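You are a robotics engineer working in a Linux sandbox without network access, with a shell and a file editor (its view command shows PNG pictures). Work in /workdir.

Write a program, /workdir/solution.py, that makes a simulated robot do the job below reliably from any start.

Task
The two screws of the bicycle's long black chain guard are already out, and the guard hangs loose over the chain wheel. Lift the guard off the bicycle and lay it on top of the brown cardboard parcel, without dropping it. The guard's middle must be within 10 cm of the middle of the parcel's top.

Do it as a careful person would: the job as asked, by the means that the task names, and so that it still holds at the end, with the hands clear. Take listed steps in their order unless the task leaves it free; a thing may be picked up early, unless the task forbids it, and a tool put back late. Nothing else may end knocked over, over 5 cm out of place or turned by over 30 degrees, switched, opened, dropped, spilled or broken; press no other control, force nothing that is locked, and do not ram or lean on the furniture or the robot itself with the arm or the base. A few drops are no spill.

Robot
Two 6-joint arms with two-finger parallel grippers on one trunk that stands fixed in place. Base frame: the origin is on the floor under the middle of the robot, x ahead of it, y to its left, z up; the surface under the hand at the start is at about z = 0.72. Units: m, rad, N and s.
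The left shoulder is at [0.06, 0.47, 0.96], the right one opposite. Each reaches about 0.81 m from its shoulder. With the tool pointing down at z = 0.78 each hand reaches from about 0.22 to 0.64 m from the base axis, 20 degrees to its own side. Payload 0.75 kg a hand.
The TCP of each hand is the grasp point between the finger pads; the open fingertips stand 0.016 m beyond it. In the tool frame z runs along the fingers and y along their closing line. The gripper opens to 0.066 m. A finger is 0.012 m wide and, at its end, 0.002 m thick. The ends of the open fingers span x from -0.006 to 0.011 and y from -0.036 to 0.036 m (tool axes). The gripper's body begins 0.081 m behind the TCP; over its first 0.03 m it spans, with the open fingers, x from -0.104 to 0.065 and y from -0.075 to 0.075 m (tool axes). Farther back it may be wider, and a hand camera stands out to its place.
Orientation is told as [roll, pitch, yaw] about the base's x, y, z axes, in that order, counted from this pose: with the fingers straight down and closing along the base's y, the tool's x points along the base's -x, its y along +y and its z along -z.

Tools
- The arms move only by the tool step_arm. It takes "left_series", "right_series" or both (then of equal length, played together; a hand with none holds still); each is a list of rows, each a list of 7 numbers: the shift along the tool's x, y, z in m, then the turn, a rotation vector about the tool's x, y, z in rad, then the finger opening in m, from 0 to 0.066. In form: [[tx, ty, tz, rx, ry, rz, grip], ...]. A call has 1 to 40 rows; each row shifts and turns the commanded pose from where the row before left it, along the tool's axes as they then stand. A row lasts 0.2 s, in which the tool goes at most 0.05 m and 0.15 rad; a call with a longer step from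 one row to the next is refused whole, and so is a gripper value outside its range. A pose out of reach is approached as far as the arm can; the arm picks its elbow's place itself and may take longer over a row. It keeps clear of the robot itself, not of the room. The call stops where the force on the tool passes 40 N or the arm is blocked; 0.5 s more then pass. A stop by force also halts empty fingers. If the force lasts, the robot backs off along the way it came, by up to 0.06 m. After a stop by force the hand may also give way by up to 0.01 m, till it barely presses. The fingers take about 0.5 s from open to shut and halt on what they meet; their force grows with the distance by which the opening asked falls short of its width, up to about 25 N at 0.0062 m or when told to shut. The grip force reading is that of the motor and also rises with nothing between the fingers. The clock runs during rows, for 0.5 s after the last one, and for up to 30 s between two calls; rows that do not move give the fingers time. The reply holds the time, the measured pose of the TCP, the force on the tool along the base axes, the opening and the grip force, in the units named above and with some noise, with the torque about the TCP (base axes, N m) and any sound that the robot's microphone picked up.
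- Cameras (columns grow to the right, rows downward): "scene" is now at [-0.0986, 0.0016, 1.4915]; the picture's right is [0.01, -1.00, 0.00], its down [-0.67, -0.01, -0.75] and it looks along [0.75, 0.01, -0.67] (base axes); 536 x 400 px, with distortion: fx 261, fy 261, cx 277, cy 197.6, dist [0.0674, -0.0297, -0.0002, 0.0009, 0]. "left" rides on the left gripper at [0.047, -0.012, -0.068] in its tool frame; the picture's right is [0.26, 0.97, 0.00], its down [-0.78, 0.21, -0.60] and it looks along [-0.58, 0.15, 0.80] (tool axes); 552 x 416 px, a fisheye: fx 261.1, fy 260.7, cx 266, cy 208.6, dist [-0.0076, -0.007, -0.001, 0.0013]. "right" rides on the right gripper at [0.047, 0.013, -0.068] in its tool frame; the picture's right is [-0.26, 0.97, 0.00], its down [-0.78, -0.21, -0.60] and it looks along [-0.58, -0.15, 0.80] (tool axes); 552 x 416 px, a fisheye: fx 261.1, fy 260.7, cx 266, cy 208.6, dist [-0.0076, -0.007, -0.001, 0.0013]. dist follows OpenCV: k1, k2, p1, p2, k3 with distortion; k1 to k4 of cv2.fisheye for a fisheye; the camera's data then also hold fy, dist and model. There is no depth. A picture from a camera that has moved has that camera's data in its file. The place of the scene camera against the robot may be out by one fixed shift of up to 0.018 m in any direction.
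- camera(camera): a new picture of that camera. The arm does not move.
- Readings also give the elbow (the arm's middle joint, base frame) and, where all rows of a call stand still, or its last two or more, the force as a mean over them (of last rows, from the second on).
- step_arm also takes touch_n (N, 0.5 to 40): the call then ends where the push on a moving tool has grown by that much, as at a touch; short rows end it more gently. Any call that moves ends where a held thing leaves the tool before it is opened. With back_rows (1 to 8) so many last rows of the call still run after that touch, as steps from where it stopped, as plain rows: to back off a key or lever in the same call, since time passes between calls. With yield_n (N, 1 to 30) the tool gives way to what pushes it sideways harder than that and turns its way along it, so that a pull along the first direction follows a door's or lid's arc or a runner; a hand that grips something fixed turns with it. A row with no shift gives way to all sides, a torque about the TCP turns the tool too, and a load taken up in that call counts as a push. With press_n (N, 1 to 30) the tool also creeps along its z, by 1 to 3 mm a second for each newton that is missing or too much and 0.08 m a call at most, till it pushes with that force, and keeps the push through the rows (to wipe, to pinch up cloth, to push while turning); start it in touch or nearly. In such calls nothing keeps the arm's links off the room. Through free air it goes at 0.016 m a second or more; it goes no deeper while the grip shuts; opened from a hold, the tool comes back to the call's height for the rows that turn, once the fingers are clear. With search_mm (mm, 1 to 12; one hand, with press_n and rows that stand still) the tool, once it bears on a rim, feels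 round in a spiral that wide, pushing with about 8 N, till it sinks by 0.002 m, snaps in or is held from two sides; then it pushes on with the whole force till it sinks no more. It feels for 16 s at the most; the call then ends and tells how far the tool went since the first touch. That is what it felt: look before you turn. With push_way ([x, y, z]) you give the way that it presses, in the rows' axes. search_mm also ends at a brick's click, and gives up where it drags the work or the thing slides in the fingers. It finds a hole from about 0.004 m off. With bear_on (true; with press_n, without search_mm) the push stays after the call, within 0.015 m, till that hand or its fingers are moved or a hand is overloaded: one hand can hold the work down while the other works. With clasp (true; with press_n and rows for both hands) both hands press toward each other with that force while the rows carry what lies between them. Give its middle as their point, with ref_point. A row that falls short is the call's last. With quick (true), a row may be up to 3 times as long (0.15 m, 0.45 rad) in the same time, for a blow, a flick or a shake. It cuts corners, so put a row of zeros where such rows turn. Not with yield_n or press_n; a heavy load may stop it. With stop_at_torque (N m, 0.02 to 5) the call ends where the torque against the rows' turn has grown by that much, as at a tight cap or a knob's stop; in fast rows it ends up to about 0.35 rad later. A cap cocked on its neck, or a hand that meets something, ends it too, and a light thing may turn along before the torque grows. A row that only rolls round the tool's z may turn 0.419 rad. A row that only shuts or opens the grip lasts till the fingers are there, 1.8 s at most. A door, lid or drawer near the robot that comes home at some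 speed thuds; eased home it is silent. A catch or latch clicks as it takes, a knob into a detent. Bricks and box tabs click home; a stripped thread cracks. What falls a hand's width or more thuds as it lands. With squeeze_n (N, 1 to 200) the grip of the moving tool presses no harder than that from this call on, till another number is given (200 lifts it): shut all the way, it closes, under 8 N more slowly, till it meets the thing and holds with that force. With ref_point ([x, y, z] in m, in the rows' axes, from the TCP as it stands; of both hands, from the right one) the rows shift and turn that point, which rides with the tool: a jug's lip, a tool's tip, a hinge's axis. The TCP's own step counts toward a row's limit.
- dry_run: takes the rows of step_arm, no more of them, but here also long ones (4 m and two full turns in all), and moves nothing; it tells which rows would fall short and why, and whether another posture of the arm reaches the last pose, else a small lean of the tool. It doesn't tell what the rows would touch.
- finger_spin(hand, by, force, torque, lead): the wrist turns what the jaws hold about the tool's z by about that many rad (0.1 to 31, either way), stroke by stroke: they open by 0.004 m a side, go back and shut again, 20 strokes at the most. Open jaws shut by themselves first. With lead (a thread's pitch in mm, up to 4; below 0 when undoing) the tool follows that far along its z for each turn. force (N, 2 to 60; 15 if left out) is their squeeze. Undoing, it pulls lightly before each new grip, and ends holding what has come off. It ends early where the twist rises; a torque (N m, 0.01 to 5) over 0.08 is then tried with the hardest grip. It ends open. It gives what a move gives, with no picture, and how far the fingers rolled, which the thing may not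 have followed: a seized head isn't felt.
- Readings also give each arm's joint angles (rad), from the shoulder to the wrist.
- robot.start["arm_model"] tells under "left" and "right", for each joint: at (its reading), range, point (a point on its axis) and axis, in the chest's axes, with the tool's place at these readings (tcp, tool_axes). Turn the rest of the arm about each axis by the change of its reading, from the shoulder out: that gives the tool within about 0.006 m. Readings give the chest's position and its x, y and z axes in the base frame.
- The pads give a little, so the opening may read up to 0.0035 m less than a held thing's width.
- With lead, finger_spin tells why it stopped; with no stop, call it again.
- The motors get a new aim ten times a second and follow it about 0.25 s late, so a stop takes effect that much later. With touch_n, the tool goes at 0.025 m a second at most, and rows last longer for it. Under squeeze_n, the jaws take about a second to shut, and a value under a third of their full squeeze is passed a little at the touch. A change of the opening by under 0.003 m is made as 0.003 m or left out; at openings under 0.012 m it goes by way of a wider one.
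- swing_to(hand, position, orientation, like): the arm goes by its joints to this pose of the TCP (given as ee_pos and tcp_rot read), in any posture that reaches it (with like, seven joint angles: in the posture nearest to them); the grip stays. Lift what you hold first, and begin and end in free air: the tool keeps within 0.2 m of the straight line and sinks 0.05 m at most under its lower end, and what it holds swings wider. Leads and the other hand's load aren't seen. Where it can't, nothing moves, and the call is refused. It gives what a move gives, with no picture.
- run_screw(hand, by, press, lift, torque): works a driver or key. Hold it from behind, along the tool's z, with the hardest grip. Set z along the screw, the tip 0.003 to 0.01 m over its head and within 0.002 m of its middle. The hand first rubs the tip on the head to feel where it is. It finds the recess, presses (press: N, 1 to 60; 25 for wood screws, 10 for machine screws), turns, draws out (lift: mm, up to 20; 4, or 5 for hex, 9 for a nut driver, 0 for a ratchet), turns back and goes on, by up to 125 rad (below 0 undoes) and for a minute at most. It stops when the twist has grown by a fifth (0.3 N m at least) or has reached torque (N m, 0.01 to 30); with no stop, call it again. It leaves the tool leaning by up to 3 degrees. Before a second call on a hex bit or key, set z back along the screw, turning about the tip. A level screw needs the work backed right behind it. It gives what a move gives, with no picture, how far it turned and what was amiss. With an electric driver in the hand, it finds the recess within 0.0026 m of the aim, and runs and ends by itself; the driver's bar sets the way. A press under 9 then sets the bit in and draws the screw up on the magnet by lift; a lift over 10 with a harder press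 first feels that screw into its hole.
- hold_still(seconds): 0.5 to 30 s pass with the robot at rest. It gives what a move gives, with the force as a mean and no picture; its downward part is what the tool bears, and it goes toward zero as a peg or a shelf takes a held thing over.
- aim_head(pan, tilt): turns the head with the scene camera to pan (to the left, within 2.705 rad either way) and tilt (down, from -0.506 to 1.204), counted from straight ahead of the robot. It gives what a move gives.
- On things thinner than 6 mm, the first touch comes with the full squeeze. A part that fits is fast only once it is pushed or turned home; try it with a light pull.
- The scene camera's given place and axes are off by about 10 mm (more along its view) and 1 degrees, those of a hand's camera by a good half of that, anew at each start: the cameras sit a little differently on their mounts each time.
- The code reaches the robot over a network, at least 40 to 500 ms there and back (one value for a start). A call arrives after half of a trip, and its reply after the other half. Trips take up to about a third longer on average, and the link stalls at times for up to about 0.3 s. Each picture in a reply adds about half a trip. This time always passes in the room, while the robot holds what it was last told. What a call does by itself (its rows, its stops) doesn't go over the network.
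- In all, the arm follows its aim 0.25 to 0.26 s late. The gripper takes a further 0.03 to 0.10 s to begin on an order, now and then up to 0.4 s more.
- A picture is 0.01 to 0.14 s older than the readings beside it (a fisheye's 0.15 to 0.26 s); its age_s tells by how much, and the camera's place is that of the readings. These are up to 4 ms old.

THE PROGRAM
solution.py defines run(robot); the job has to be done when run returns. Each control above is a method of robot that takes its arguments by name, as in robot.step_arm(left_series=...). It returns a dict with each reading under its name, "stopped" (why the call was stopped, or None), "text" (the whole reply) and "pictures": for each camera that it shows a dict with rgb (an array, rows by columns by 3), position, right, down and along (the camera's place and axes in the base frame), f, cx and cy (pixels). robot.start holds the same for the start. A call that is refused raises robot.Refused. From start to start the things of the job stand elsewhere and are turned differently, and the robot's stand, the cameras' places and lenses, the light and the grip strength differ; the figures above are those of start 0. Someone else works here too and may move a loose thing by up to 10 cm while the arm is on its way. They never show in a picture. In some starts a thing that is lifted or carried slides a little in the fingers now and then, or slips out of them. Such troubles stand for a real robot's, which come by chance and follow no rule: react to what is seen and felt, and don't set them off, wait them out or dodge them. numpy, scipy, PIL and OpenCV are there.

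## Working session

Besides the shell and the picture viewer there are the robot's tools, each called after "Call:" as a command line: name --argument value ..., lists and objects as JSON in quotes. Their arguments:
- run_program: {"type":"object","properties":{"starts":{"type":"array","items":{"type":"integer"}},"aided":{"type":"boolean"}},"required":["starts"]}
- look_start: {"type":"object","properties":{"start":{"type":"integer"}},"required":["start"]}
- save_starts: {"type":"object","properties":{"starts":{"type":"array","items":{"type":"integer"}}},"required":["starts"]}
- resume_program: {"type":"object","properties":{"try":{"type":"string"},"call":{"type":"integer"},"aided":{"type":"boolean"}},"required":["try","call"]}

Start 0 reads:
t: 0.0
left_ee_pos: [0.3003, 0.4698, 1.1579]
left_tcp_rot: [0.002, 0.006, 0.002]
left_contact_force: [0.8, -0.1, -0.1]
left_ft_torque: [0.02, 0.04, 0.03]
left_grip_width: 0.066
left_finger_force: 0.1
left_joint angles: [0.002, -0.337, 0.0, 1.587, -0.002, 1.899, 0.002]
left_elbow: [0.0171, 0.4699, 1.263]
right_ee_pos: [0.3003, -0.47, 1.1584]
right_tcp_rot: [0.0, 0.005, 0.002]
right_contact_force: [0.2, -0.2, -0.1]
right_ft_torque: [0.03, -0.05, 0.02]
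right_grip_width: 0.066
right_finger_force: 0.0
right_joint angles: [0.0, -0.337, 0.0, 1.585, 0.0, 1.901, -0.002]
right_elbow: [0.017, -0.4701, 1.263]
chest position: [-0.0001, 0.0001, 0.9599]
chest axes: [[1.0, 0.0, 0.0], [0.0, 1.0, 0.0], [0.0, 0.0, 1.0]]
head pan, tilt: [0.016, 0.73]
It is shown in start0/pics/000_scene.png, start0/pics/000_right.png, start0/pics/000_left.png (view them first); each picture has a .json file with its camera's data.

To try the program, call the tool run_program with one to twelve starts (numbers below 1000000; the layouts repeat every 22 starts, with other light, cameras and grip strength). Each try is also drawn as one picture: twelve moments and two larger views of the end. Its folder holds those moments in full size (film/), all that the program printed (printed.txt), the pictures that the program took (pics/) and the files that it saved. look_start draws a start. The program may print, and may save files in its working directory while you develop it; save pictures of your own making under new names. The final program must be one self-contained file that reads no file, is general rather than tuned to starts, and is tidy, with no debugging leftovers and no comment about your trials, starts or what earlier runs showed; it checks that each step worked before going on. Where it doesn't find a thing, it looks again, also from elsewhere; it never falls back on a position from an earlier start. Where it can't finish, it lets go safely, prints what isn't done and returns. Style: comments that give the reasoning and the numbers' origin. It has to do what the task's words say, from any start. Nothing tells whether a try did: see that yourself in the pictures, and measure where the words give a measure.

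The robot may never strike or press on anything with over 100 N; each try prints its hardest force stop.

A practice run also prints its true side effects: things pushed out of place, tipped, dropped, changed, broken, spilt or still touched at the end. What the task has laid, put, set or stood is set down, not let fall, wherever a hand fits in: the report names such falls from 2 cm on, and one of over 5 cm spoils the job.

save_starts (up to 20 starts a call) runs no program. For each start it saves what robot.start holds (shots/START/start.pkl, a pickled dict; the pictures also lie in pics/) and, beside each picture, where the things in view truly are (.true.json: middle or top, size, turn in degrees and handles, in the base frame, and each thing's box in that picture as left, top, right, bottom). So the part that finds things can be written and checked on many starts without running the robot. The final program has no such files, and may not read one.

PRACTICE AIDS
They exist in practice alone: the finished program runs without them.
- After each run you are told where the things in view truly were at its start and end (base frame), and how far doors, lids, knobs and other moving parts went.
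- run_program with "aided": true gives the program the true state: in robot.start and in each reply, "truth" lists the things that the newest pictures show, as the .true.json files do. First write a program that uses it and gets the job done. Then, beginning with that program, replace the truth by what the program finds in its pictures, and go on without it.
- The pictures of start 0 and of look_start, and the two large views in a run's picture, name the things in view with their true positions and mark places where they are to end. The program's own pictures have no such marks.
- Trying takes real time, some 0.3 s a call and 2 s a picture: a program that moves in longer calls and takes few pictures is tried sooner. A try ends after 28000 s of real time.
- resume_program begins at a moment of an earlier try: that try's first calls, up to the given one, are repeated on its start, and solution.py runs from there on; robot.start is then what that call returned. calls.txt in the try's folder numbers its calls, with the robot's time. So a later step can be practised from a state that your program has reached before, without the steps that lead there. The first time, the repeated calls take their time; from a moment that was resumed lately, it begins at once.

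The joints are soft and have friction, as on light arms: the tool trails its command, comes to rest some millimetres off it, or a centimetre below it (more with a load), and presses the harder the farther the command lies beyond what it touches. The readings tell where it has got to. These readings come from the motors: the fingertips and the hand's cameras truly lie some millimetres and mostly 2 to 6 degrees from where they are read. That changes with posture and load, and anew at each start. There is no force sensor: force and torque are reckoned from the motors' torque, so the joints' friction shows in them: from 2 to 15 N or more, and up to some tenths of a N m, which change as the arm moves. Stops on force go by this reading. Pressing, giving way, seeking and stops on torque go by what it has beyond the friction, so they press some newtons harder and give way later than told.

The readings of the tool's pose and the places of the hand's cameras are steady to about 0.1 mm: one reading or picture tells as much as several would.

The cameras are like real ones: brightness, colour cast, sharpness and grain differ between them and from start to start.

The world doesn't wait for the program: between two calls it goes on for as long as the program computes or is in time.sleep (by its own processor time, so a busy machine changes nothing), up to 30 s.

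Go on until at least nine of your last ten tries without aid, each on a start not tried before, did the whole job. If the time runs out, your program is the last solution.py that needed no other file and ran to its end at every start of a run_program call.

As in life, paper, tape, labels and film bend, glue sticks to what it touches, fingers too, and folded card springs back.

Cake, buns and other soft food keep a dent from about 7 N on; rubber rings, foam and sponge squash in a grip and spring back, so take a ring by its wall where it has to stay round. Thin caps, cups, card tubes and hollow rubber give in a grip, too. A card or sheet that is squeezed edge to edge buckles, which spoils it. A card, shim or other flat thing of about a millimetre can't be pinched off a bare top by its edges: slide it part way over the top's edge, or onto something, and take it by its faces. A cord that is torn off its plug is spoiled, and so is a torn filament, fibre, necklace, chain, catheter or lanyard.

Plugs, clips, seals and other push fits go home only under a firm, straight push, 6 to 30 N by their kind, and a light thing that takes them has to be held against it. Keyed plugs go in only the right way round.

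```bash
cd /workdir; ls -laR . | head -50; cat start0/pics/*.json; nproc; free -g; python3 -c "import sys, cv2, numpy, scipy; print(sys.version, cv2.__version__, numpy.__version__, scipy.__version__)"; pip list 2>/dev/null
```

```text
.:
total 16
drwxr-xr-x  4 agent agent 4096 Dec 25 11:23 .
drwxr-xr-x 22 root  root  4096 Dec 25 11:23 ..
drwxr-xr-x  2 agent agent 4096 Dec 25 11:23 pics
drwxr-xr-x  3 agent agent 4096 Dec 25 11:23 start0

./pics:
total 8
drwxr-xr-x 2 agent agent 4096 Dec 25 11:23 .
drwxr-xr-x 4 agent agent 4096 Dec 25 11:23 ..

./start0:
total 12
drwxr-xr-x 3 agent agent 4096 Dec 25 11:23 .
drwxr-xr-x 4 agent agent 4096 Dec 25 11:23 ..
drwxr-xr-x 2 agent agent 4096 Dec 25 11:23 pics

./start0/pics:
total 1088
drwxr-xr-x 2 agent agent   4096 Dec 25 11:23 .
drwxr-xr-x 3 agent agent   4096 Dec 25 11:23 ..
-rw-r--r-- 1 agent agent    268 Jan  1  1970 000_left.json
-rw-r--r-- 1 agent agent 367600 Jan  1  1970 000_left.png
-rw-r--r-- 1 agent agent    273 Jan  1  1970 000_right.json
-rw-r--r-- 1 agent agent 339953 Jan  1  1970 000_right.png
-rw-r--r-- 1 agent agent    275 Jan  1  1970 000_scene.json
-rw-r--r-- 1 agent agent 381941 Jan  1  1970 000_scene.png
{"position": [0.253, 0.457, 1.226], "right": [-0.2583, 0.966, 0.0038], "down": [0.7791, 0.206, 0.5921], "along": [0.5711, 0.156, -0.8059], "f": 261.1, "cx": 266.0, "cy": 208.6, "fy": 260.7, "dist": [-0.0076, -0.007, -0.001, 0.0013], "model": "fisheye", "age_s": 0.216}{"position": [0.253, -0.4567, 1.2264], "right": [0.2537, 0.9673, 0.0001], "down": [0.7797, -0.2045, 0.5918], "along": [0.5724, -0.15, -0.8061], "f": 261.1, "cx": 266.0, "cy": 208.6, "fy": 260.7, "dist": [-0.0076, -0.007, -0.001, 0.0013], "model": "fisheye", "age_s": 0.208}{"position": [-0.0986, 0.0016, 1.4915], "right": [0.015, -0.9999, 0.0], "down":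 [-0.6667, -0.01, -0.7453], "along": [0.7452, 0.0112, -0.6668], "f": 261.0, "cx": 277.0, "cy": 197.6, "fy": 261.0, "dist": [0.0674, -0.0297, -0.0002, 0.0009, 0], "model": "radial", "age_s": 0.028}2
               total        used        free      shared  buff/cache   available
Mem:               3           0           3           0           0           3
Swap:              0           0           0
3.13.15 (main, Aug  5 2026, 12:25:43) [GCC 15.3.0] 4.12.0 2.3.5 1.16.1
```

View /workdir/start0/pics/000_scene.png

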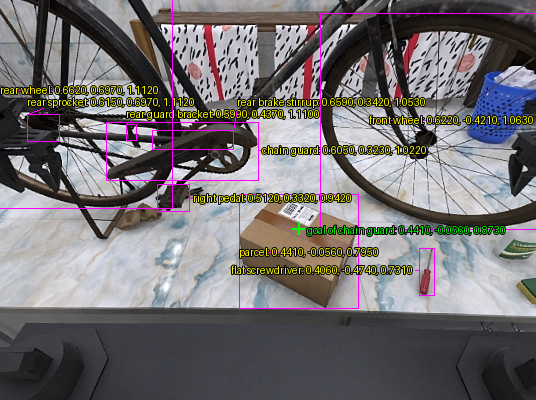

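View /workdir/start0/pics/000_right.png

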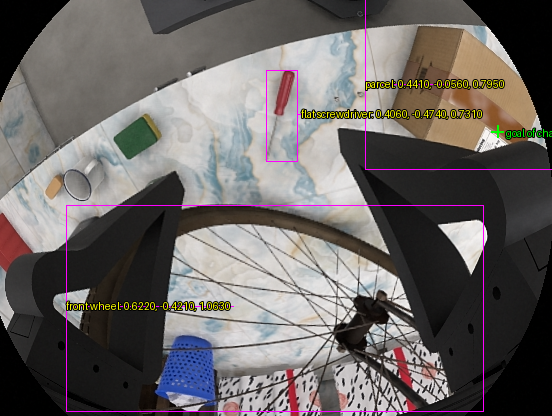

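View /workdir/start0/pics/000_left.png

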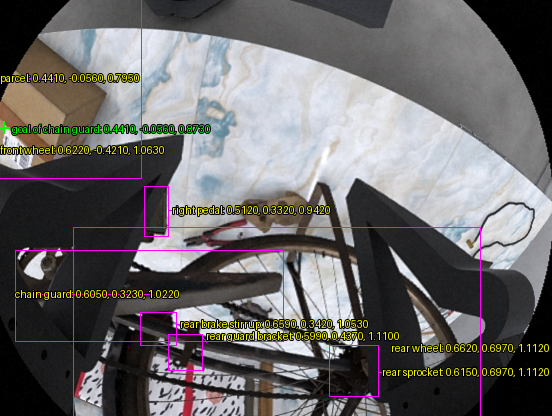

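Call:
save_starts --starts '[0,1,2,3,4,5,6,7,8,9,10,11,12,13,14,15,16,17,18,19]'

```text
shots/0: start.pkl, pics/000_scene.true.json, pics/000_right.true.json, pics/000_left.true.json
shots/1: start.pkl, pics/000_scene.true.json, pics/000_right.true.json, pics/000_left.true.json
shots/2: start.pkl, pics/000_scene.true.json, pics/000_right.true.json, pics/000_left.true.json
shots/3: start.pkl, pics/000_scene.true.json, pics/000_right.true.json, pics/000_left.true.json
shots/4: start.pkl, pics/000_scene.true.json, pics/000_right.true.json, pics/000_left.true.json
shots/5: start.pkl, pics/000_scene.true.json, pics/000_right.true.json, pics/000_left.true.json
shots/6: start.pkl, pics/000_scene.true.json, pics/000_right.true.json, pics/000_left.true.json
shots/7: start.pkl, pics/000_scene.true.json, pics/000_right.true.json, pics/000_left.true.json
shots/8: start.pkl, pics/000_scene.true.json, pics/000_right.true.json, pics/000_left.true.json
shots/9: start.pkl, pics/000_scene.true.json, pics/000_right.true.json, pics/000_left.true.json
shots/10: start.pkl, pics/000_scene.true.json, pics/000_right.true.json, pics/000_left.true.json
shots/11: start.pkl, pics/000_scene.true.json, pics/000_right.true.json, pics/000_left.true.json
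shots/12: start.pkl, pics/000_scene.true.json, pics/000_right.true.json, pics/000_left.true.json
shots/13: start.pkl, pics/000_scene.true.json, pics/000_right.true.json, pics/000_left.true.json
shots/14: start.pkl, pics/000_scene.true.json, pics/000_right.true.json, pics/000_left.true.json
shots/15: start.pkl, pics/000_scene.true.json, pics/000_right.true.json, pics/000_left.true.json
shots/16: start.pkl, pics/000_scene.true.json, pics/000_right.true.json, pics/000_left.true.json
shots/17: start.pkl, pics/000_scene.true.json, pics/000_right.true.json, pics/000_left.true.json
shots/18: start.pkl, pics/000_scene.true.json, pics/000_right.true.json, pics/000_left.true.json
shots/19: start.pkl, pics/000_scene.true.json, pics/000_right.true.json, pics/000_left.true.json
```

Call:
look_start --start 1

```text
t: 0.0
left_ee_pos: [0.3001, 0.47, 1.1576]
left_tcp_rot: [0.002, 0.009, 0.002]
left_contact_force: [0.1, 0.0, -1.3]
left_ft_torque: [-0.02, -0.02, -0.01]
left_grip_width: 0.066
left_finger_force: 0.1
left_joint angles: [0.002, -0.335, 0.0, 1.587, -0.002, 1.901, 0.002]
left_elbow: [0.017, 0.4702, 1.263]
right_ee_pos: [0.3007, -0.4698, 1.1577]
right_tcp_rot: [0.002, 0.007, -0.003]
right_contact_force: [-0.8, 0.0, -0.4]
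right_ft_torque: [-0.01, 0.0, 0.0]
right_grip_width: 0.066
right_finger_force: 0.1
right_joint angles: [0.0, -0.335, 0.0, 1.585, 0.002, 1.899, 0.003]
right_elbow: [0.017, -0.4701, 1.2629]
chest position: [-0.0001, -0.0, 0.9599]
chest axes: [[1.0, 0.0, 0.0], [0.0, 1.0, 0.0], [0.0, 0.0, 1.0]]
head pan, tilt: [-0.089, 0.806]
pictures: runs/002_start1/pics/000_scene.png, runs/002_start1/pics/000_right.png, runs/002_start1/pics/000_left.png
```

```bash
cd /workdir; cat shots/0/pics/000_scene.true.json; echo; python3 -c "
import pickle
s=pickle.load(open('shots/0/start.pkl','rb'))
for k,v in s.items():
    if k=='pictures':
        for c,p in v.items(): print(c,{a:(b if a!='rgb' else b.shape) for a,b in p.items()})
    else: print(k,repr(v))
"; ls runs/002_start1 runs/002_start1/pics
```

```text
{"time_s": 0.0, "things": [{"name": "chain guard", "centre": [0.605, 0.323, 1.022], "size": [0.498, 0.111, 0.031], "yaw": -92.0, "tilt": 106, "foot_top_z": [0.865, 1.178], "box": [106, 122, 258, 180]}, {"name": "parcel", "centre": [0.441, -0.056, 0.795], "size": [0.3, 0.22, 0.15], "yaw": 61.0, "tilt": 0, "foot_top_z": [0.72, 0.87], "box": [239, 194, 358, 308]}, {"name": "rear guard bracket", "centre": [0.599, 0.437, 1.11], "moves": "turns", "axis": [0.0, -1.0, 0.0], "pivot": [0.597, 0.429, 1.127], "now": 0.0, "shut_open": [0.0, 0.0], "box": [126, 124, 136, 140]}, {"name": "right pedal", "centre": [0.512, 0.332, 0.942], "moves": "turns", "axis": [1.0, 0.0, 0.0], "pivot": [0.662, 0.332, 0.942], "now": 0.0, "shut_open": [0.0, 360.0], "box": [157, 184, 189, 211]}, {"name": "front wheel", "centre": [0.622, -0.421, 1.063], "moves": "turns", "axis": [0.75, -0.61, 0.27], "pivot": [0.622, -0.421, 1.062], "now": -0.6, "shut_open": [0.0, 360.0], "box": [320, 13, 559, 229]}, {"name": "rear sprocket",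 "centre": [0.615, 0.697, 1.112], "moves": "turns", "axis": [1.0, 0.0, 0.0], "pivot": [0.662, 0.697, 1.112], "now": -2.3, "shut_open": [0.0, 360.0], "box": [27, 114, 59, 141]}, {"name": "rear brake stirrup", "centre": [0.659, 0.342, 1.053], "moves": "slides", "axis": [0.0, -1.0, 0.0], "now": -0.0, "shut_open": [0.0, 0.004], "box": [152, 130, 233, 149]}, {"name": "rear wheel", "centre": [0.662, 0.697, 1.112], "handles": [[0.662, 1.035, 1.113]], "moves": "turns", "axis": [1.0, 0.0, 0.0], "pivot": [0.662, 0.697, 1.112], "now": 0.0, "shut_open": [0.0, 360.0], "box": [-4, -9, 172, 208]}, {"name": "flat screwdriver", "centre": [0.406, -0.474, 0.731], "size": [0.195, 0.023, 0.023], "yaw": -30.0, "tilt": 0, "foot_top_z": [0.72, 0.743], "box": [419, 248, 434, 295]}]}
stopped None
text 't: 0.0\nleft_ee_pos: [0.3003, 0.4698, 1.1579]\nleft_tcp_rot: [0.002, 0.006, 0.002]\nleft_contact_force: [0.8, -0.1, -0.1]\nleft_ft_torque: [0.02, 0.04, 0.03]\nleft_grip_width: 0.066\nleft_finger_force: 0.1\nleft_joint angles: [0.002, -0.337, 0.0, 1.587, -0.002, 1.899, 0.002]\nleft_elbow: [0.0171, 0.4699, 1.263]\nright_ee_pos: [0.3003, -0.47, 1.1584]\nright_tcp_rot: [0.0, 0.005, 0.002]\nright_contact_force: [0.2, -0.2, -0.1]\nright_ft_torque: [0.03, -0.05, 0.02]\nright_grip_width: 0.066\nright_finger_force: 0.0\nright_joint angles: [0.0, -0.337, 0.0, 1.585, 0.0, 1.901, -0.002]\nright_elbow: [0.017, -0.4701, 1.263]\nchest position: [-0.0001, 0.0001, 0.9599]\nchest axes: [[1.0, 0.0, 0.0], [0.0, 1.0, 0.0], [0.0, 0.0, 1.0]]\nhead pan, tilt: [0.016, 0.73]'
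t 0.0
left_ee_pos [0.3003, 0.4698, 1.1579]
left_tcp_rot [0.002, 0.006, 0.002]
left_contact_force [0.8, -0.1, -0.1]
left_ft_torque [0.02, 0.04, 0.03]
left_grip_width 0.066
left_finger_force 0.1
left_joint angles [0.002, -0.337, 0.0, 1.587, -0.002, 1.899, 0.002]
left_elbow [0.0171, 0.4699, 1.263]
right_ee_pos [0.3003, -0.47, 1.1584]
right_tcp_rot [0.0, 0.005, 0.002]
right_contact_force [0.2, -0.2, -0.1]
right_ft_torque [0.03, -0.05, 0.02]
right_grip_width 0.066
right_finger_force 0.0
right_joint angles [0.0, -0.337, 0.0, 1.585, 0.0, 1.901, -0.002]
right_elbow [0.017, -0.4701, 1.263]
chest position [-0.0001, 0.0001, 0.9599]
chest axes [[1.0, 0.0, 0.0], [0.0, 1.0, 0.0], [0.0, 0.0, 1.0]]
head pan, tilt [0.016, 0.73]
scene {'position': array([-0.0986,  0.0016,  1.4915]), 'right': array([ 0.015 , -0.9999,  0.    ]), 'down': array([-0.6667, -0.01  , -0.7453]), 'along': array([ 0.7452,  0.0112, -0.6668]), 'f': 261.0, 'cx': 277.0, 'cy': 197.6, 'fy': 261.0, 'dist': array([ 0.0674, -0.0297, -0.0002,  0.0009,  0.    ]), 'model': 'radial', 'age_s': 0.028, 'rgb': (400, 536, 3)}
right {'position': array([ 0.253 , -0.4567,  1.2264]), 'right': array([2.537e-01, 9.673e-01, 1.000e-04]), 'down': array([ 0.7797, -0.2045,  0.5918]), 'along': array([ 0.5724, -0.15  , -0.8061]), 'f': 261.1, 'cx': 266.0, 'cy': 208.6, 'fy': 260.7, 'dist': array([-0.0076, -0.007 , -0.001 ,  0.0013]), 'model': 'fisheye', 'age_s': 0.208, 'rgb': (416, 552, 3)}
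left {'position': array([0.253, 0.457, 1.226]), 'right': array([-0.2583,  0.966 ,  0.0038]), 'down': array([0.7791, 0.206 , 0.5921]), 'along': array([ 0.5711,  0.156 , -0.8059]), 'f': 261.1, 'cx': 266.0, 'cy': 208.6, 'fy': 260.7, 'dist': array([-0.0076, -0.007 , -0.001 ,  0.0013]), 'model': 'fisheye', 'age_s': 0.216, 'rgb': (416, 552, 3)}
arm_model {'left': {'at': [0.00157, -0.3372, 0.0, 1.58581, -0.0014, 1.89962, 0.0014], 'range': [[-3.05433, 3.05433], [-1.81514, 1.22173], [0.0, 0.0], [0.03491, 3.10669], [-3.05433, 3.05433], [-1.8326, 2.19911], [-3.05433, 3.05433]], 'point': [[0.06, 0.47, -0.0481], [0.06, 0.47, 0.0], [0.06, 0.47, 0.0], [0.017, 0.4701, 0.3028], [0.2067, 0.4698, 0.3661], [0.3015, 0.4696, 0.3978], [0.3008, 0.4698, 0.293]], 'axis': [[0.0, 0.0, -1.0], [0.0015, 1.0, 0.0], [0.0, 0.0, 0.0], [0.0015, 1.0, 0.0], [-0.9486, 0.0014, -0.3166], [0.0011, 1.0, 0.0013], [0.0067, -0.0013, 1.0]], 'slides': [False, False, False, False, False, False, False], 'tcp': [0.3003, 0.4699, 0.198], 'tool_axes': [[-1.0, -0.0011, 0.0059], [-0.001, 1.0, 0.0013], [-0.0059, 0.0013, -1.0]]}, 'right': {'at': [-0.00052, -0.33685, 0.0, 1.58424, 0.0007, 1.90031, -0.00244], 'range': [[-3.05433, 3.05433], [-1.81514, 1.22173], [0.0, 0.0], [0.03491, 3.10669], [-3.05433, 3.05433], [-1.8326, 2.19911], [-3.05433, 3.05433]], 'point': [[0.06, -0.47, -0.048], [0.06, -0.47, 0.0], [0.06, -0.47, 0.0], [0.0171, -0.47, 0.3028], [0.2067, -0.4701, 0.3664], [0.3015, -0.4701, 0.3981], [0.3009, -0.4701, 0.2934]], 'axis': [[0.0, 0.0, 1.0], [0.0006, 1.0, 0.0], [0.0, 0.0, 0.0], [0.0006, 1.0, 0.0], [0.9482, -0.0006, 0.3177], [0.0004, 1.0, 0.0007], [-0.0063, 0.0007, -1.0]], 'slides': [False, False, False, False, False, False, False], 'tcp': [0.3003, -0.47, 0.1984], 'tool_axes': [[-1.0, -0.0013, 0.0055], [-0.0013, 1.0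, 0.0007], [-0.0055, 0.0007, -1.0]]}}
runs/002_start1:
pics

runs/002_start1/pics:
000_left.json
000_left.png
000_right.json
000_right.png
000_scene.json
000_scene.png
```

Call:
save_starts --starts '[20,21,22,23,24,25,26,27,28,29,30,31,32,33,34,35,36,37,38,39]'

```text
shots/20: start.pkl, pics/000_scene.true.json, pics/000_right.true.json, pics/000_left.true.json
shots/21: start.pkl, pics/000_scene.true.json, pics/000_right.true.json, pics/000_left.true.json
shots/22: start.pkl, pics/000_scene.true.json, pics/000_right.true.json, pics/000_left.true.json
shots/23: start.pkl, pics/000_scene.true.json, pics/000_right.true.json, pics/000_left.true.json
shots/24: start.pkl, pics/000_scene.true.json, pics/000_right.true.json, pics/000_left.true.json
shots/25: start.pkl, pics/000_scene.true.json, pics/000_right.true.json, pics/000_left.true.json
shots/26: start.pkl, pics/000_scene.true.json, pics/000_right.true.json, pics/000_left.true.json
shots/27: start.pkl, pics/000_scene.true.json, pics/000_right.true.json, pics/000_left.true.json
shots/28: start.pkl, pics/000_scene.true.json, pics/000_right.true.json, pics/000_left.true.json
shots/29: start.pkl, pics/000_scene.true.json, pics/000_right.true.json, pics/000_left.true.json
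shots/30: start.pkl, pics/000_scene.true.json, pics/000_right.true.json, pics/000_left.true.json
shots/31: start.pkl, pics/000_scene.true.json, pics/000_right.true.json, pics/000_left.true.json
shots/32: start.pkl, pics/000_scene.true.json, pics/000_right.true.json, pics/000_left.true.json
shots/33: start.pkl, pics/000_scene.true.json, pics/000_right.true.json, pics/000_left.true.json
shots/34: start.pkl, pics/000_scene.true.json, pics/000_right.true.json, pics/000_left.true.json
shots/35: start.pkl, pics/000_scene.true.json, pics/000_right.true.json, pics/000_left.true.json
shots/36: start.pkl, pics/000_scene.true.json, pics/000_right.true.json, pics/000_left.true.json
shots/37: start.pkl, pics/000_scene.true.json, pics/000_right.true.json, pics/000_left.true.json
shots/38: start.pkl, pics/000_scene.true.json, pics/000_right.true.json, pics/000_left.true.json
shots/39: start.pkl, pics/000_scene.true.json, pics/000_right.true.json, pics/000_left.true.json
```

View /workdir/runs/002_start1/pics/000_scene.png

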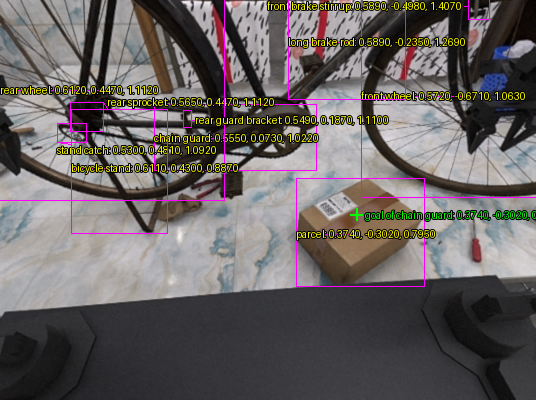

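```bash
cd /workdir; cat > tab.py <<'E'
import json,pickle,glob,sys
for i in range(40):
    s=pickle.load(open(f'shots/{i}/start.pkl','rb'))
    T={}
    for c in ['scene','left','right']:
        for t in json.load(open(f'shots/{i}/pics/000_{c}.true.json'))['things']: T[t['name']]=t
    g=T.get('chain guard',{});p=T.get('parcel',{})
    print(i,'G',g.get('centre'),g.get('yaw'),g.get('tilt'),'P',p.get('centre'),p.get('size'),p.get('yaw'),'ped',T.get('right pedal',{}).get('centre'),'rw',T.get('rear wheel',{}).get('centre'),T.get('rear wheel',{}).get('axis'),s['head pan, tilt'],s['chest position'][2], s['left_ee_pos'])
    if i<3: print([k for k in T])
E
python3 tab.py
python3 -c "
import cv2,numpy as np
for n,r in enumerate([range(0,12),range(12,24)]):
    ims=[cv2.imread(f'shots/{i}/pics/000_scene.png') for i in r]
    ims=[cv2.resize(i,(536,400)) for i in ims]
    cv2.imwrite(f'pics/m{n}.png',np.vstack([np.hstack(ims[k:k+3]) for k in range(0,12,3)]))
"
```

```text
0 G [0.605, 0.323, 1.022] -92.0 106 P [0.441, -0.056, 0.795] [0.3, 0.22, 0.15] 61.0 ped [0.512, 0.332, 0.942] rw [0.662, 0.697, 1.112] [1.0, 0.0, 0.0] [0.016, 0.73] 0.9599 [0.3003, 0.4698, 1.1579]
['chain guard', 'parcel', 'rear guard bracket', 'right pedal', 'front wheel', 'rear sprocket', 'rear brake stirrup', 'rear wheel', 'flat screwdriver']
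1 G [0.555, 0.073, 1.022] -92.0 106 P [0.374, -0.302, 0.795] [0.3, 0.22, 0.15] 119.0 ped None rw [0.612, 0.447, 1.112] [1.0, 0.0, 0.0] [-0.089, 0.806] 0.9599 [0.3001, 0.47, 1.1576]
['chain guard', 'parcel', 'stand catch', 'rear sprocket', 'rear wheel', 'front wheel', 'rear guard bracket', 'front brake stirrup', 'long brake rod', 'bicycle stand']
2 G [0.555, 0.273, 1.022] -92.0 106 P [0.486, -0.033, 0.795] [0.3, 0.22, 0.15] 112.0 ped [0.462, 0.282, 0.942] rw [0.612, 0.647, 1.112] [1.0, 0.0, 0.0] [0.234, 0.831] 0.9601 [0.3001, 0.4696, 1.158]
['chain guard', 'parcel', 'rear guard bracket', 'front wheel', 'rear sprocket', 'right pedal', 'rear wheel', 'rear brake stirrup', 'front brake stirrup', 'flat screwdriver', 'bicycle', 'bicycle stand']
3 G [0.705, 0.223, 1.022] -92.0 106 P [0.534, -0.097, 0.795] [0.3, 0.22, 0.15] 102.0 ped [0.612, 0.232, 0.942] rw None None [0.115, 0.773] 0.9597 [0.3004, 0.4703, 1.1584]
4 G [0.605, 0.123, 1.022] -92.0 106 P [0.456, -0.118, 0.795] [0.3, 0.22, 0.15] 30.0 ped None rw [0.662, 0.497, 1.112] [1.0, 0.0, 0.0] [0.03, 0.81] 0.9599 [0.3002, 0.4699, 1.1577]
5 G [0.657, -0.129, 1.022] -137.0 106 P [0.402, -0.173, 0.795] [0.3, 0.22, 0.15] -128.0 ped None rw None None [-0.007, 0.787] 0.9601 [0.3001, 0.4699, 1.1582]
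6 G [0.655, 0.273, 1.022] -92.0 106 P [0.466, -0.122, 0.795] [0.3, 0.22, 0.15] -155.0 ped [0.562, 0.282, 0.942] rw [0.712, 0.647, 1.112] [1.0, 0.0, 0.0] [-0.077, 0.798] 0.9601 [0.3005, 0.4697, 1.1583]
7 G [0.624, 0.162, 1.022] -47.0 106 P [0.685, -0.166, 0.795] [0.3, 0.22, 0.15] -137.0 ped [0.552, 0.102, 0.942] rw [0.399, 0.466, 1.112] [0.71, 0.71, 0.0] [0.197, 0.649] 0.96 [0.2894, 0.4121, 0.7583]
8 G [0.452, -0.411, 0.905] -146.0 175 P [0.578, -0.226, 0.795] [0.3, 0.22, 0.15] -111.0 ped [0.387, -0.407, 0.88] rw None None [-0.644, 0.681] 0.9601 [0.3004, 0.4704, 1.1585]
9 G [0.705, 0.223, 1.022] -92.0 106 P [0.556, -0.077, 0.795] [0.3, 0.22, 0.15] -148.0 ped [0.612, 0.232, 0.942] rw None None [0.017, 0.754] 0.9602 [0.3, 0.4696, 1.1584]
10 G [0.605, 0.323, 1.022] -92.0 106 P [0.463, -0.063, 0.795] [0.3, 0.22, 0.15] -39.0 ped [0.512, 0.332, 0.942] rw [0.662, 0.697, 1.112] [1.0, 0.0, 0.0] [0.122, 0.75] 0.9602 [0.3005, 0.4698, 1.1582]
11 G [0.555, 0.173, 1.022] -92.0 106 P [0.457, -0.117, 0.795] [0.3, 0.22, 0.15] 155.0 ped [0.462, 0.182, 0.942] rw [0.612, 0.547, 1.112] [1.0, 0.0, 0.0] [0.152, 0.651] 0.9601 [0.3007, 0.4698, 1.1574]
12 G [0.555, 0.073, 1.022] -92.0 106 P [0.434, -0.14, 0.795] [0.3, 0.22, 0.15] 61.0 ped None rw [0.612, 0.447, 1.112] [1.0, 0.0, 0.0] [0.15, 0.791] 0.96 [0.3001, 0.4704, 1.1583]
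13 G [0.705, 0.223, 1.022] -92.0 106 P [0.526, -0.08, 0.795] [0.3, 0.22, 0.15] -2.0 ped [0.612, 0.232, 0.942] rw None None [-0.054, 0.625] 0.9601 [0.3003, 0.4703, 1.1584]
14 G [0.555, 0.073, 1.022] -92.0 106 P [0.414, -0.124, 0.795] [0.3, 0.22, 0.15] 162.0 ped None rw [0.612, 0.447, 1.112] [1.0, 0.0, 0.0] [0.061, 0.737] 0.9601 [0.3003, 0.4704, 1.1578]
15 G [0.555, 0.273, 1.022] -92.0 106 P [0.485, 0.047, 0.795] [0.3, 0.22, 0.15] -37.0 ped [0.462, 0.282, 0.942] rw [0.612, 0.647, 1.112] [1.0, 0.0, 0.0] [-0.075, 0.721] 0.9599 [0.2997, 0.4701, 1.1585]
16 G [0.555, 0.273, 1.022] -92.0 106 P [0.385, 0.05, 0.795] [0.3, 0.22, 0.15] -116.0 ped [0.462, 0.282, 0.942] rw [0.612, 0.647, 1.112] [1.0, 0.0, 0.0] [0.398, 0.846] 0.9599 [0.3006, 0.4704, 1.1581]
17 G [0.655, 0.173, 1.022] -92.0 106 P [0.558, -0.226, 0.795] [0.3, 0.22, 0.15] 41.0 ped [0.562, 0.182, 0.942] rw [0.712, 0.547, 1.112] [1.0, 0.0, 0.0] [-0.073, 0.646] 0.96 [0.3004, 0.4702, 1.158]
18 G [0.655, 0.173, 1.022] -92.0 106 P [0.495, -0.238, 0.795] [0.3, 0.22, 0.15] 21.0 ped [0.562, 0.182, 0.942] rw [0.712, 0.547, 1.112] [1.0, 0.0, 0.0] [-0.115, 0.78] 0.96 [0.3005, 0.4701, 1.158]
19 G [0.605, 0.073, 1.022] -92.0 106 P [0.477, -0.249, 0.795] [0.3, 0.22, 0.15] -102.0 ped None rw [0.662, 0.447, 1.112] [1.0, 0.0, 0.0] [0.003, 0.723] 0.96 [0.3004, 0.4697, 1.158]
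20 G [0.705, 0.223, 1.022] -92.0 106 P [0.552, -0.071, 0.795] [0.3, 0.22, 0.15] -156.0 ped [0.612, 0.232, 0.942] rw None None [0.187, 0.763] 0.9601 [0.3003, 0.4704, 1.1582]
21 G [0.555, 0.273, 1.022] -92.0 106 P [0.385, 0.036, 0.795] [0.3, 0.22, 0.15] -44.0 ped [0.462, 0.282, 0.942] rw [0.612, 0.647, 1.112] [1.0, 0.0, 0.0] [0.175, 0.859] 0.9598 [0.3002, 0.4697, 1.1583]
22 G [0.605, 0.323, 1.022] -92.0 106 P [0.441, -0.056, 0.795] [0.3, 0.22, 0.15] 61.0 ped [0.512, 0.332, 0.942] rw [0.662, 0.697, 1.112] [1.0, 0.0, 0.0] [0.028, 0.74] 0.9599 [0.3004, 0.4699, 1.158]
23 G [0.555, 0.073, 1.022] -92.0 106 P [0.374, -0.302, 0.795] [0.3, 0.22, 0.15] 119.0 ped None rw [0.612, 0.447, 1.112] [1.0, 0.0, 0.0] [-0.086, 0.866] 0.9598 [0.3002, 0.47, 1.1577]
24 G [0.555, 0.273, 1.022] -92.0 106 P [0.486, -0.033, 0.795] [0.3, 0.22, 0.15] 112.0 ped [0.462, 0.282, 0.942] rw [0.612, 0.647, 1.112] [1.0, 0.0, 0.0] [0.04, 0.679] 0.9602 [0.3004, 0.4698, 1.158]
25 G [0.705, 0.223, 1.022] -92.0 106 P [0.534, -0.097, 0.795] [0.3, 0.22, 0.15] 102.0 ped [0.612, 0.232, 0.942] rw None None [-0.182, 0.75] 0.9599 [0.3004, 0.4703, 1.1582]
26 G [0.605, 0.123, 1.022] -92.0 106 P [0.456, -0.118, 0.795] [0.3, 0.22, 0.15] 30.0 ped None rw [0.662, 0.497, 1.112] [1.0, 0.0, 0.0] [-0.044, 0.798] 0.96 [0.3001, 0.4697, 1.1576]
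27 G [0.657, -0.129, 1.022] -137.0 106 P [0.402, -0.173, 0.795] [0.3, 0.22, 0.15] -128.0 ped None rw None None [-0.382, 0.763] 0.9601 [0.3003, 0.4698, 1.158]
28 G [0.655, 0.273, 1.022] -92.0 106 P [0.466, -0.122, 0.795] [0.3, 0.22, 0.15] -155.0 ped [0.562, 0.282, 0.942] rw [0.712, 0.647, 1.112] [1.0, 0.0, 0.0] [0.026, 0.805] 0.96 [0.3006, 0.4697, 1.1582]
29 G [0.624, 0.162, 1.022] -47.0 106 P [0.685, -0.166, 0.795] [0.3, 0.22, 0.15] -137.0 ped [0.552, 0.102, 0.942] rw [0.399, 0.466, 1.112] [0.71, 0.71, 0.0] [-0.037, 0.689] 0.9601 [0.2894, 0.4121, 0.7582]
30 G [0.452, -0.411, 0.905] -146.0 175 P [0.578, -0.226, 0.795] [0.3, 0.22, 0.15] -111.0 ped [0.387, -0.407, 0.88] rw None None [-0.45, 0.75] 0.9603 [0.3003, 0.4704, 1.1583]
31 G [0.705, 0.223, 1.022] -92.0 106 P [0.556, -0.077, 0.795] [0.3, 0.22, 0.15] -148.0 ped [0.612, 0.232, 0.942] rw None None [0.12, 0.724] 0.96 [0.3002, 0.4697, 1.1582]
32 G [0.605, 0.323, 1.022] -92.0 106 P [0.463, -0.063, 0.795] [0.3, 0.22, 0.15] -39.0 ped [0.512, 0.332, 0.942] rw [0.662, 0.697, 1.112] [1.0, 0.0, 0.0] [0.047, 0.663] 0.96 [0.3007, 0.4698, 1.1581]
33 G [0.555, 0.173, 1.022] -92.0 106 P [0.457, -0.117, 0.795] [0.3, 0.22, 0.15] 155.0 ped [0.462, 0.182, 0.942] rw [0.612, 0.547, 1.112] [1.0, 0.0, 0.0] [0.147, 0.756] 0.96 [0.3004, 0.4698, 1.1574]
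34 G [0.555, 0.073, 1.022] -92.0 106 P [0.434, -0.14, 0.795] [0.3, 0.22, 0.15] 61.0 ped None rw [0.612, 0.447, 1.112] [1.0, 0.0, 0.0] [-0.024, 0.829] 0.96 [0.3001, 0.4704, 1.1583]
35 G [0.705, 0.223, 1.022] -92.0 106 P [0.526, -0.08, 0.795] [0.3, 0.22, 0.15] -2.0 ped [0.612, 0.232, 0.942] rw None None [0.129, 0.674] 0.96 [0.3002, 0.4702, 1.1582]
36 G [0.555, 0.073, 1.022] -92.0 106 P [0.414, -0.124, 0.795] [0.3, 0.22, 0.15] 162.0 ped None rw [0.612, 0.447, 1.112] [1.0, 0.0, 0.0] [0.051, 0.744] 0.9601 [0.3004, 0.4705, 1.1576]
37 G [0.555, 0.273, 1.022] -92.0 106 P [0.485, 0.047, 0.795] [0.3, 0.22, 0.15] -37.0 ped [0.462, 0.282, 0.942] rw [0.612, 0.647, 1.112] [1.0, 0.0, 0.0] [0.171, 0.731] 0.96 [0.3001, 0.4702, 1.1584]
38 G [0.555, 0.273, 1.022] -92.0 106 P [0.385, 0.05, 0.795] [0.3, 0.22, 0.15] -116.0 ped [0.462, 0.282, 0.942] rw [0.612, 0.647, 1.112] [1.0, 0.0, 0.0] [0.051, 0.824] 0.96 [0.3005, 0.4705, 1.1582]
39 G [0.655, 0.173, 1.022] -92.0 106 P [0.558, -0.226, 0.795] [0.3, 0.22, 0.15] 41.0 ped [0.562, 0.182, 0.942] rw [0.712, 0.547, 1.112] [1.0, 0.0, 0.0] [-0.054, 0.7] 0.9601 [0.3004, 0.4703, 1.1582]
```

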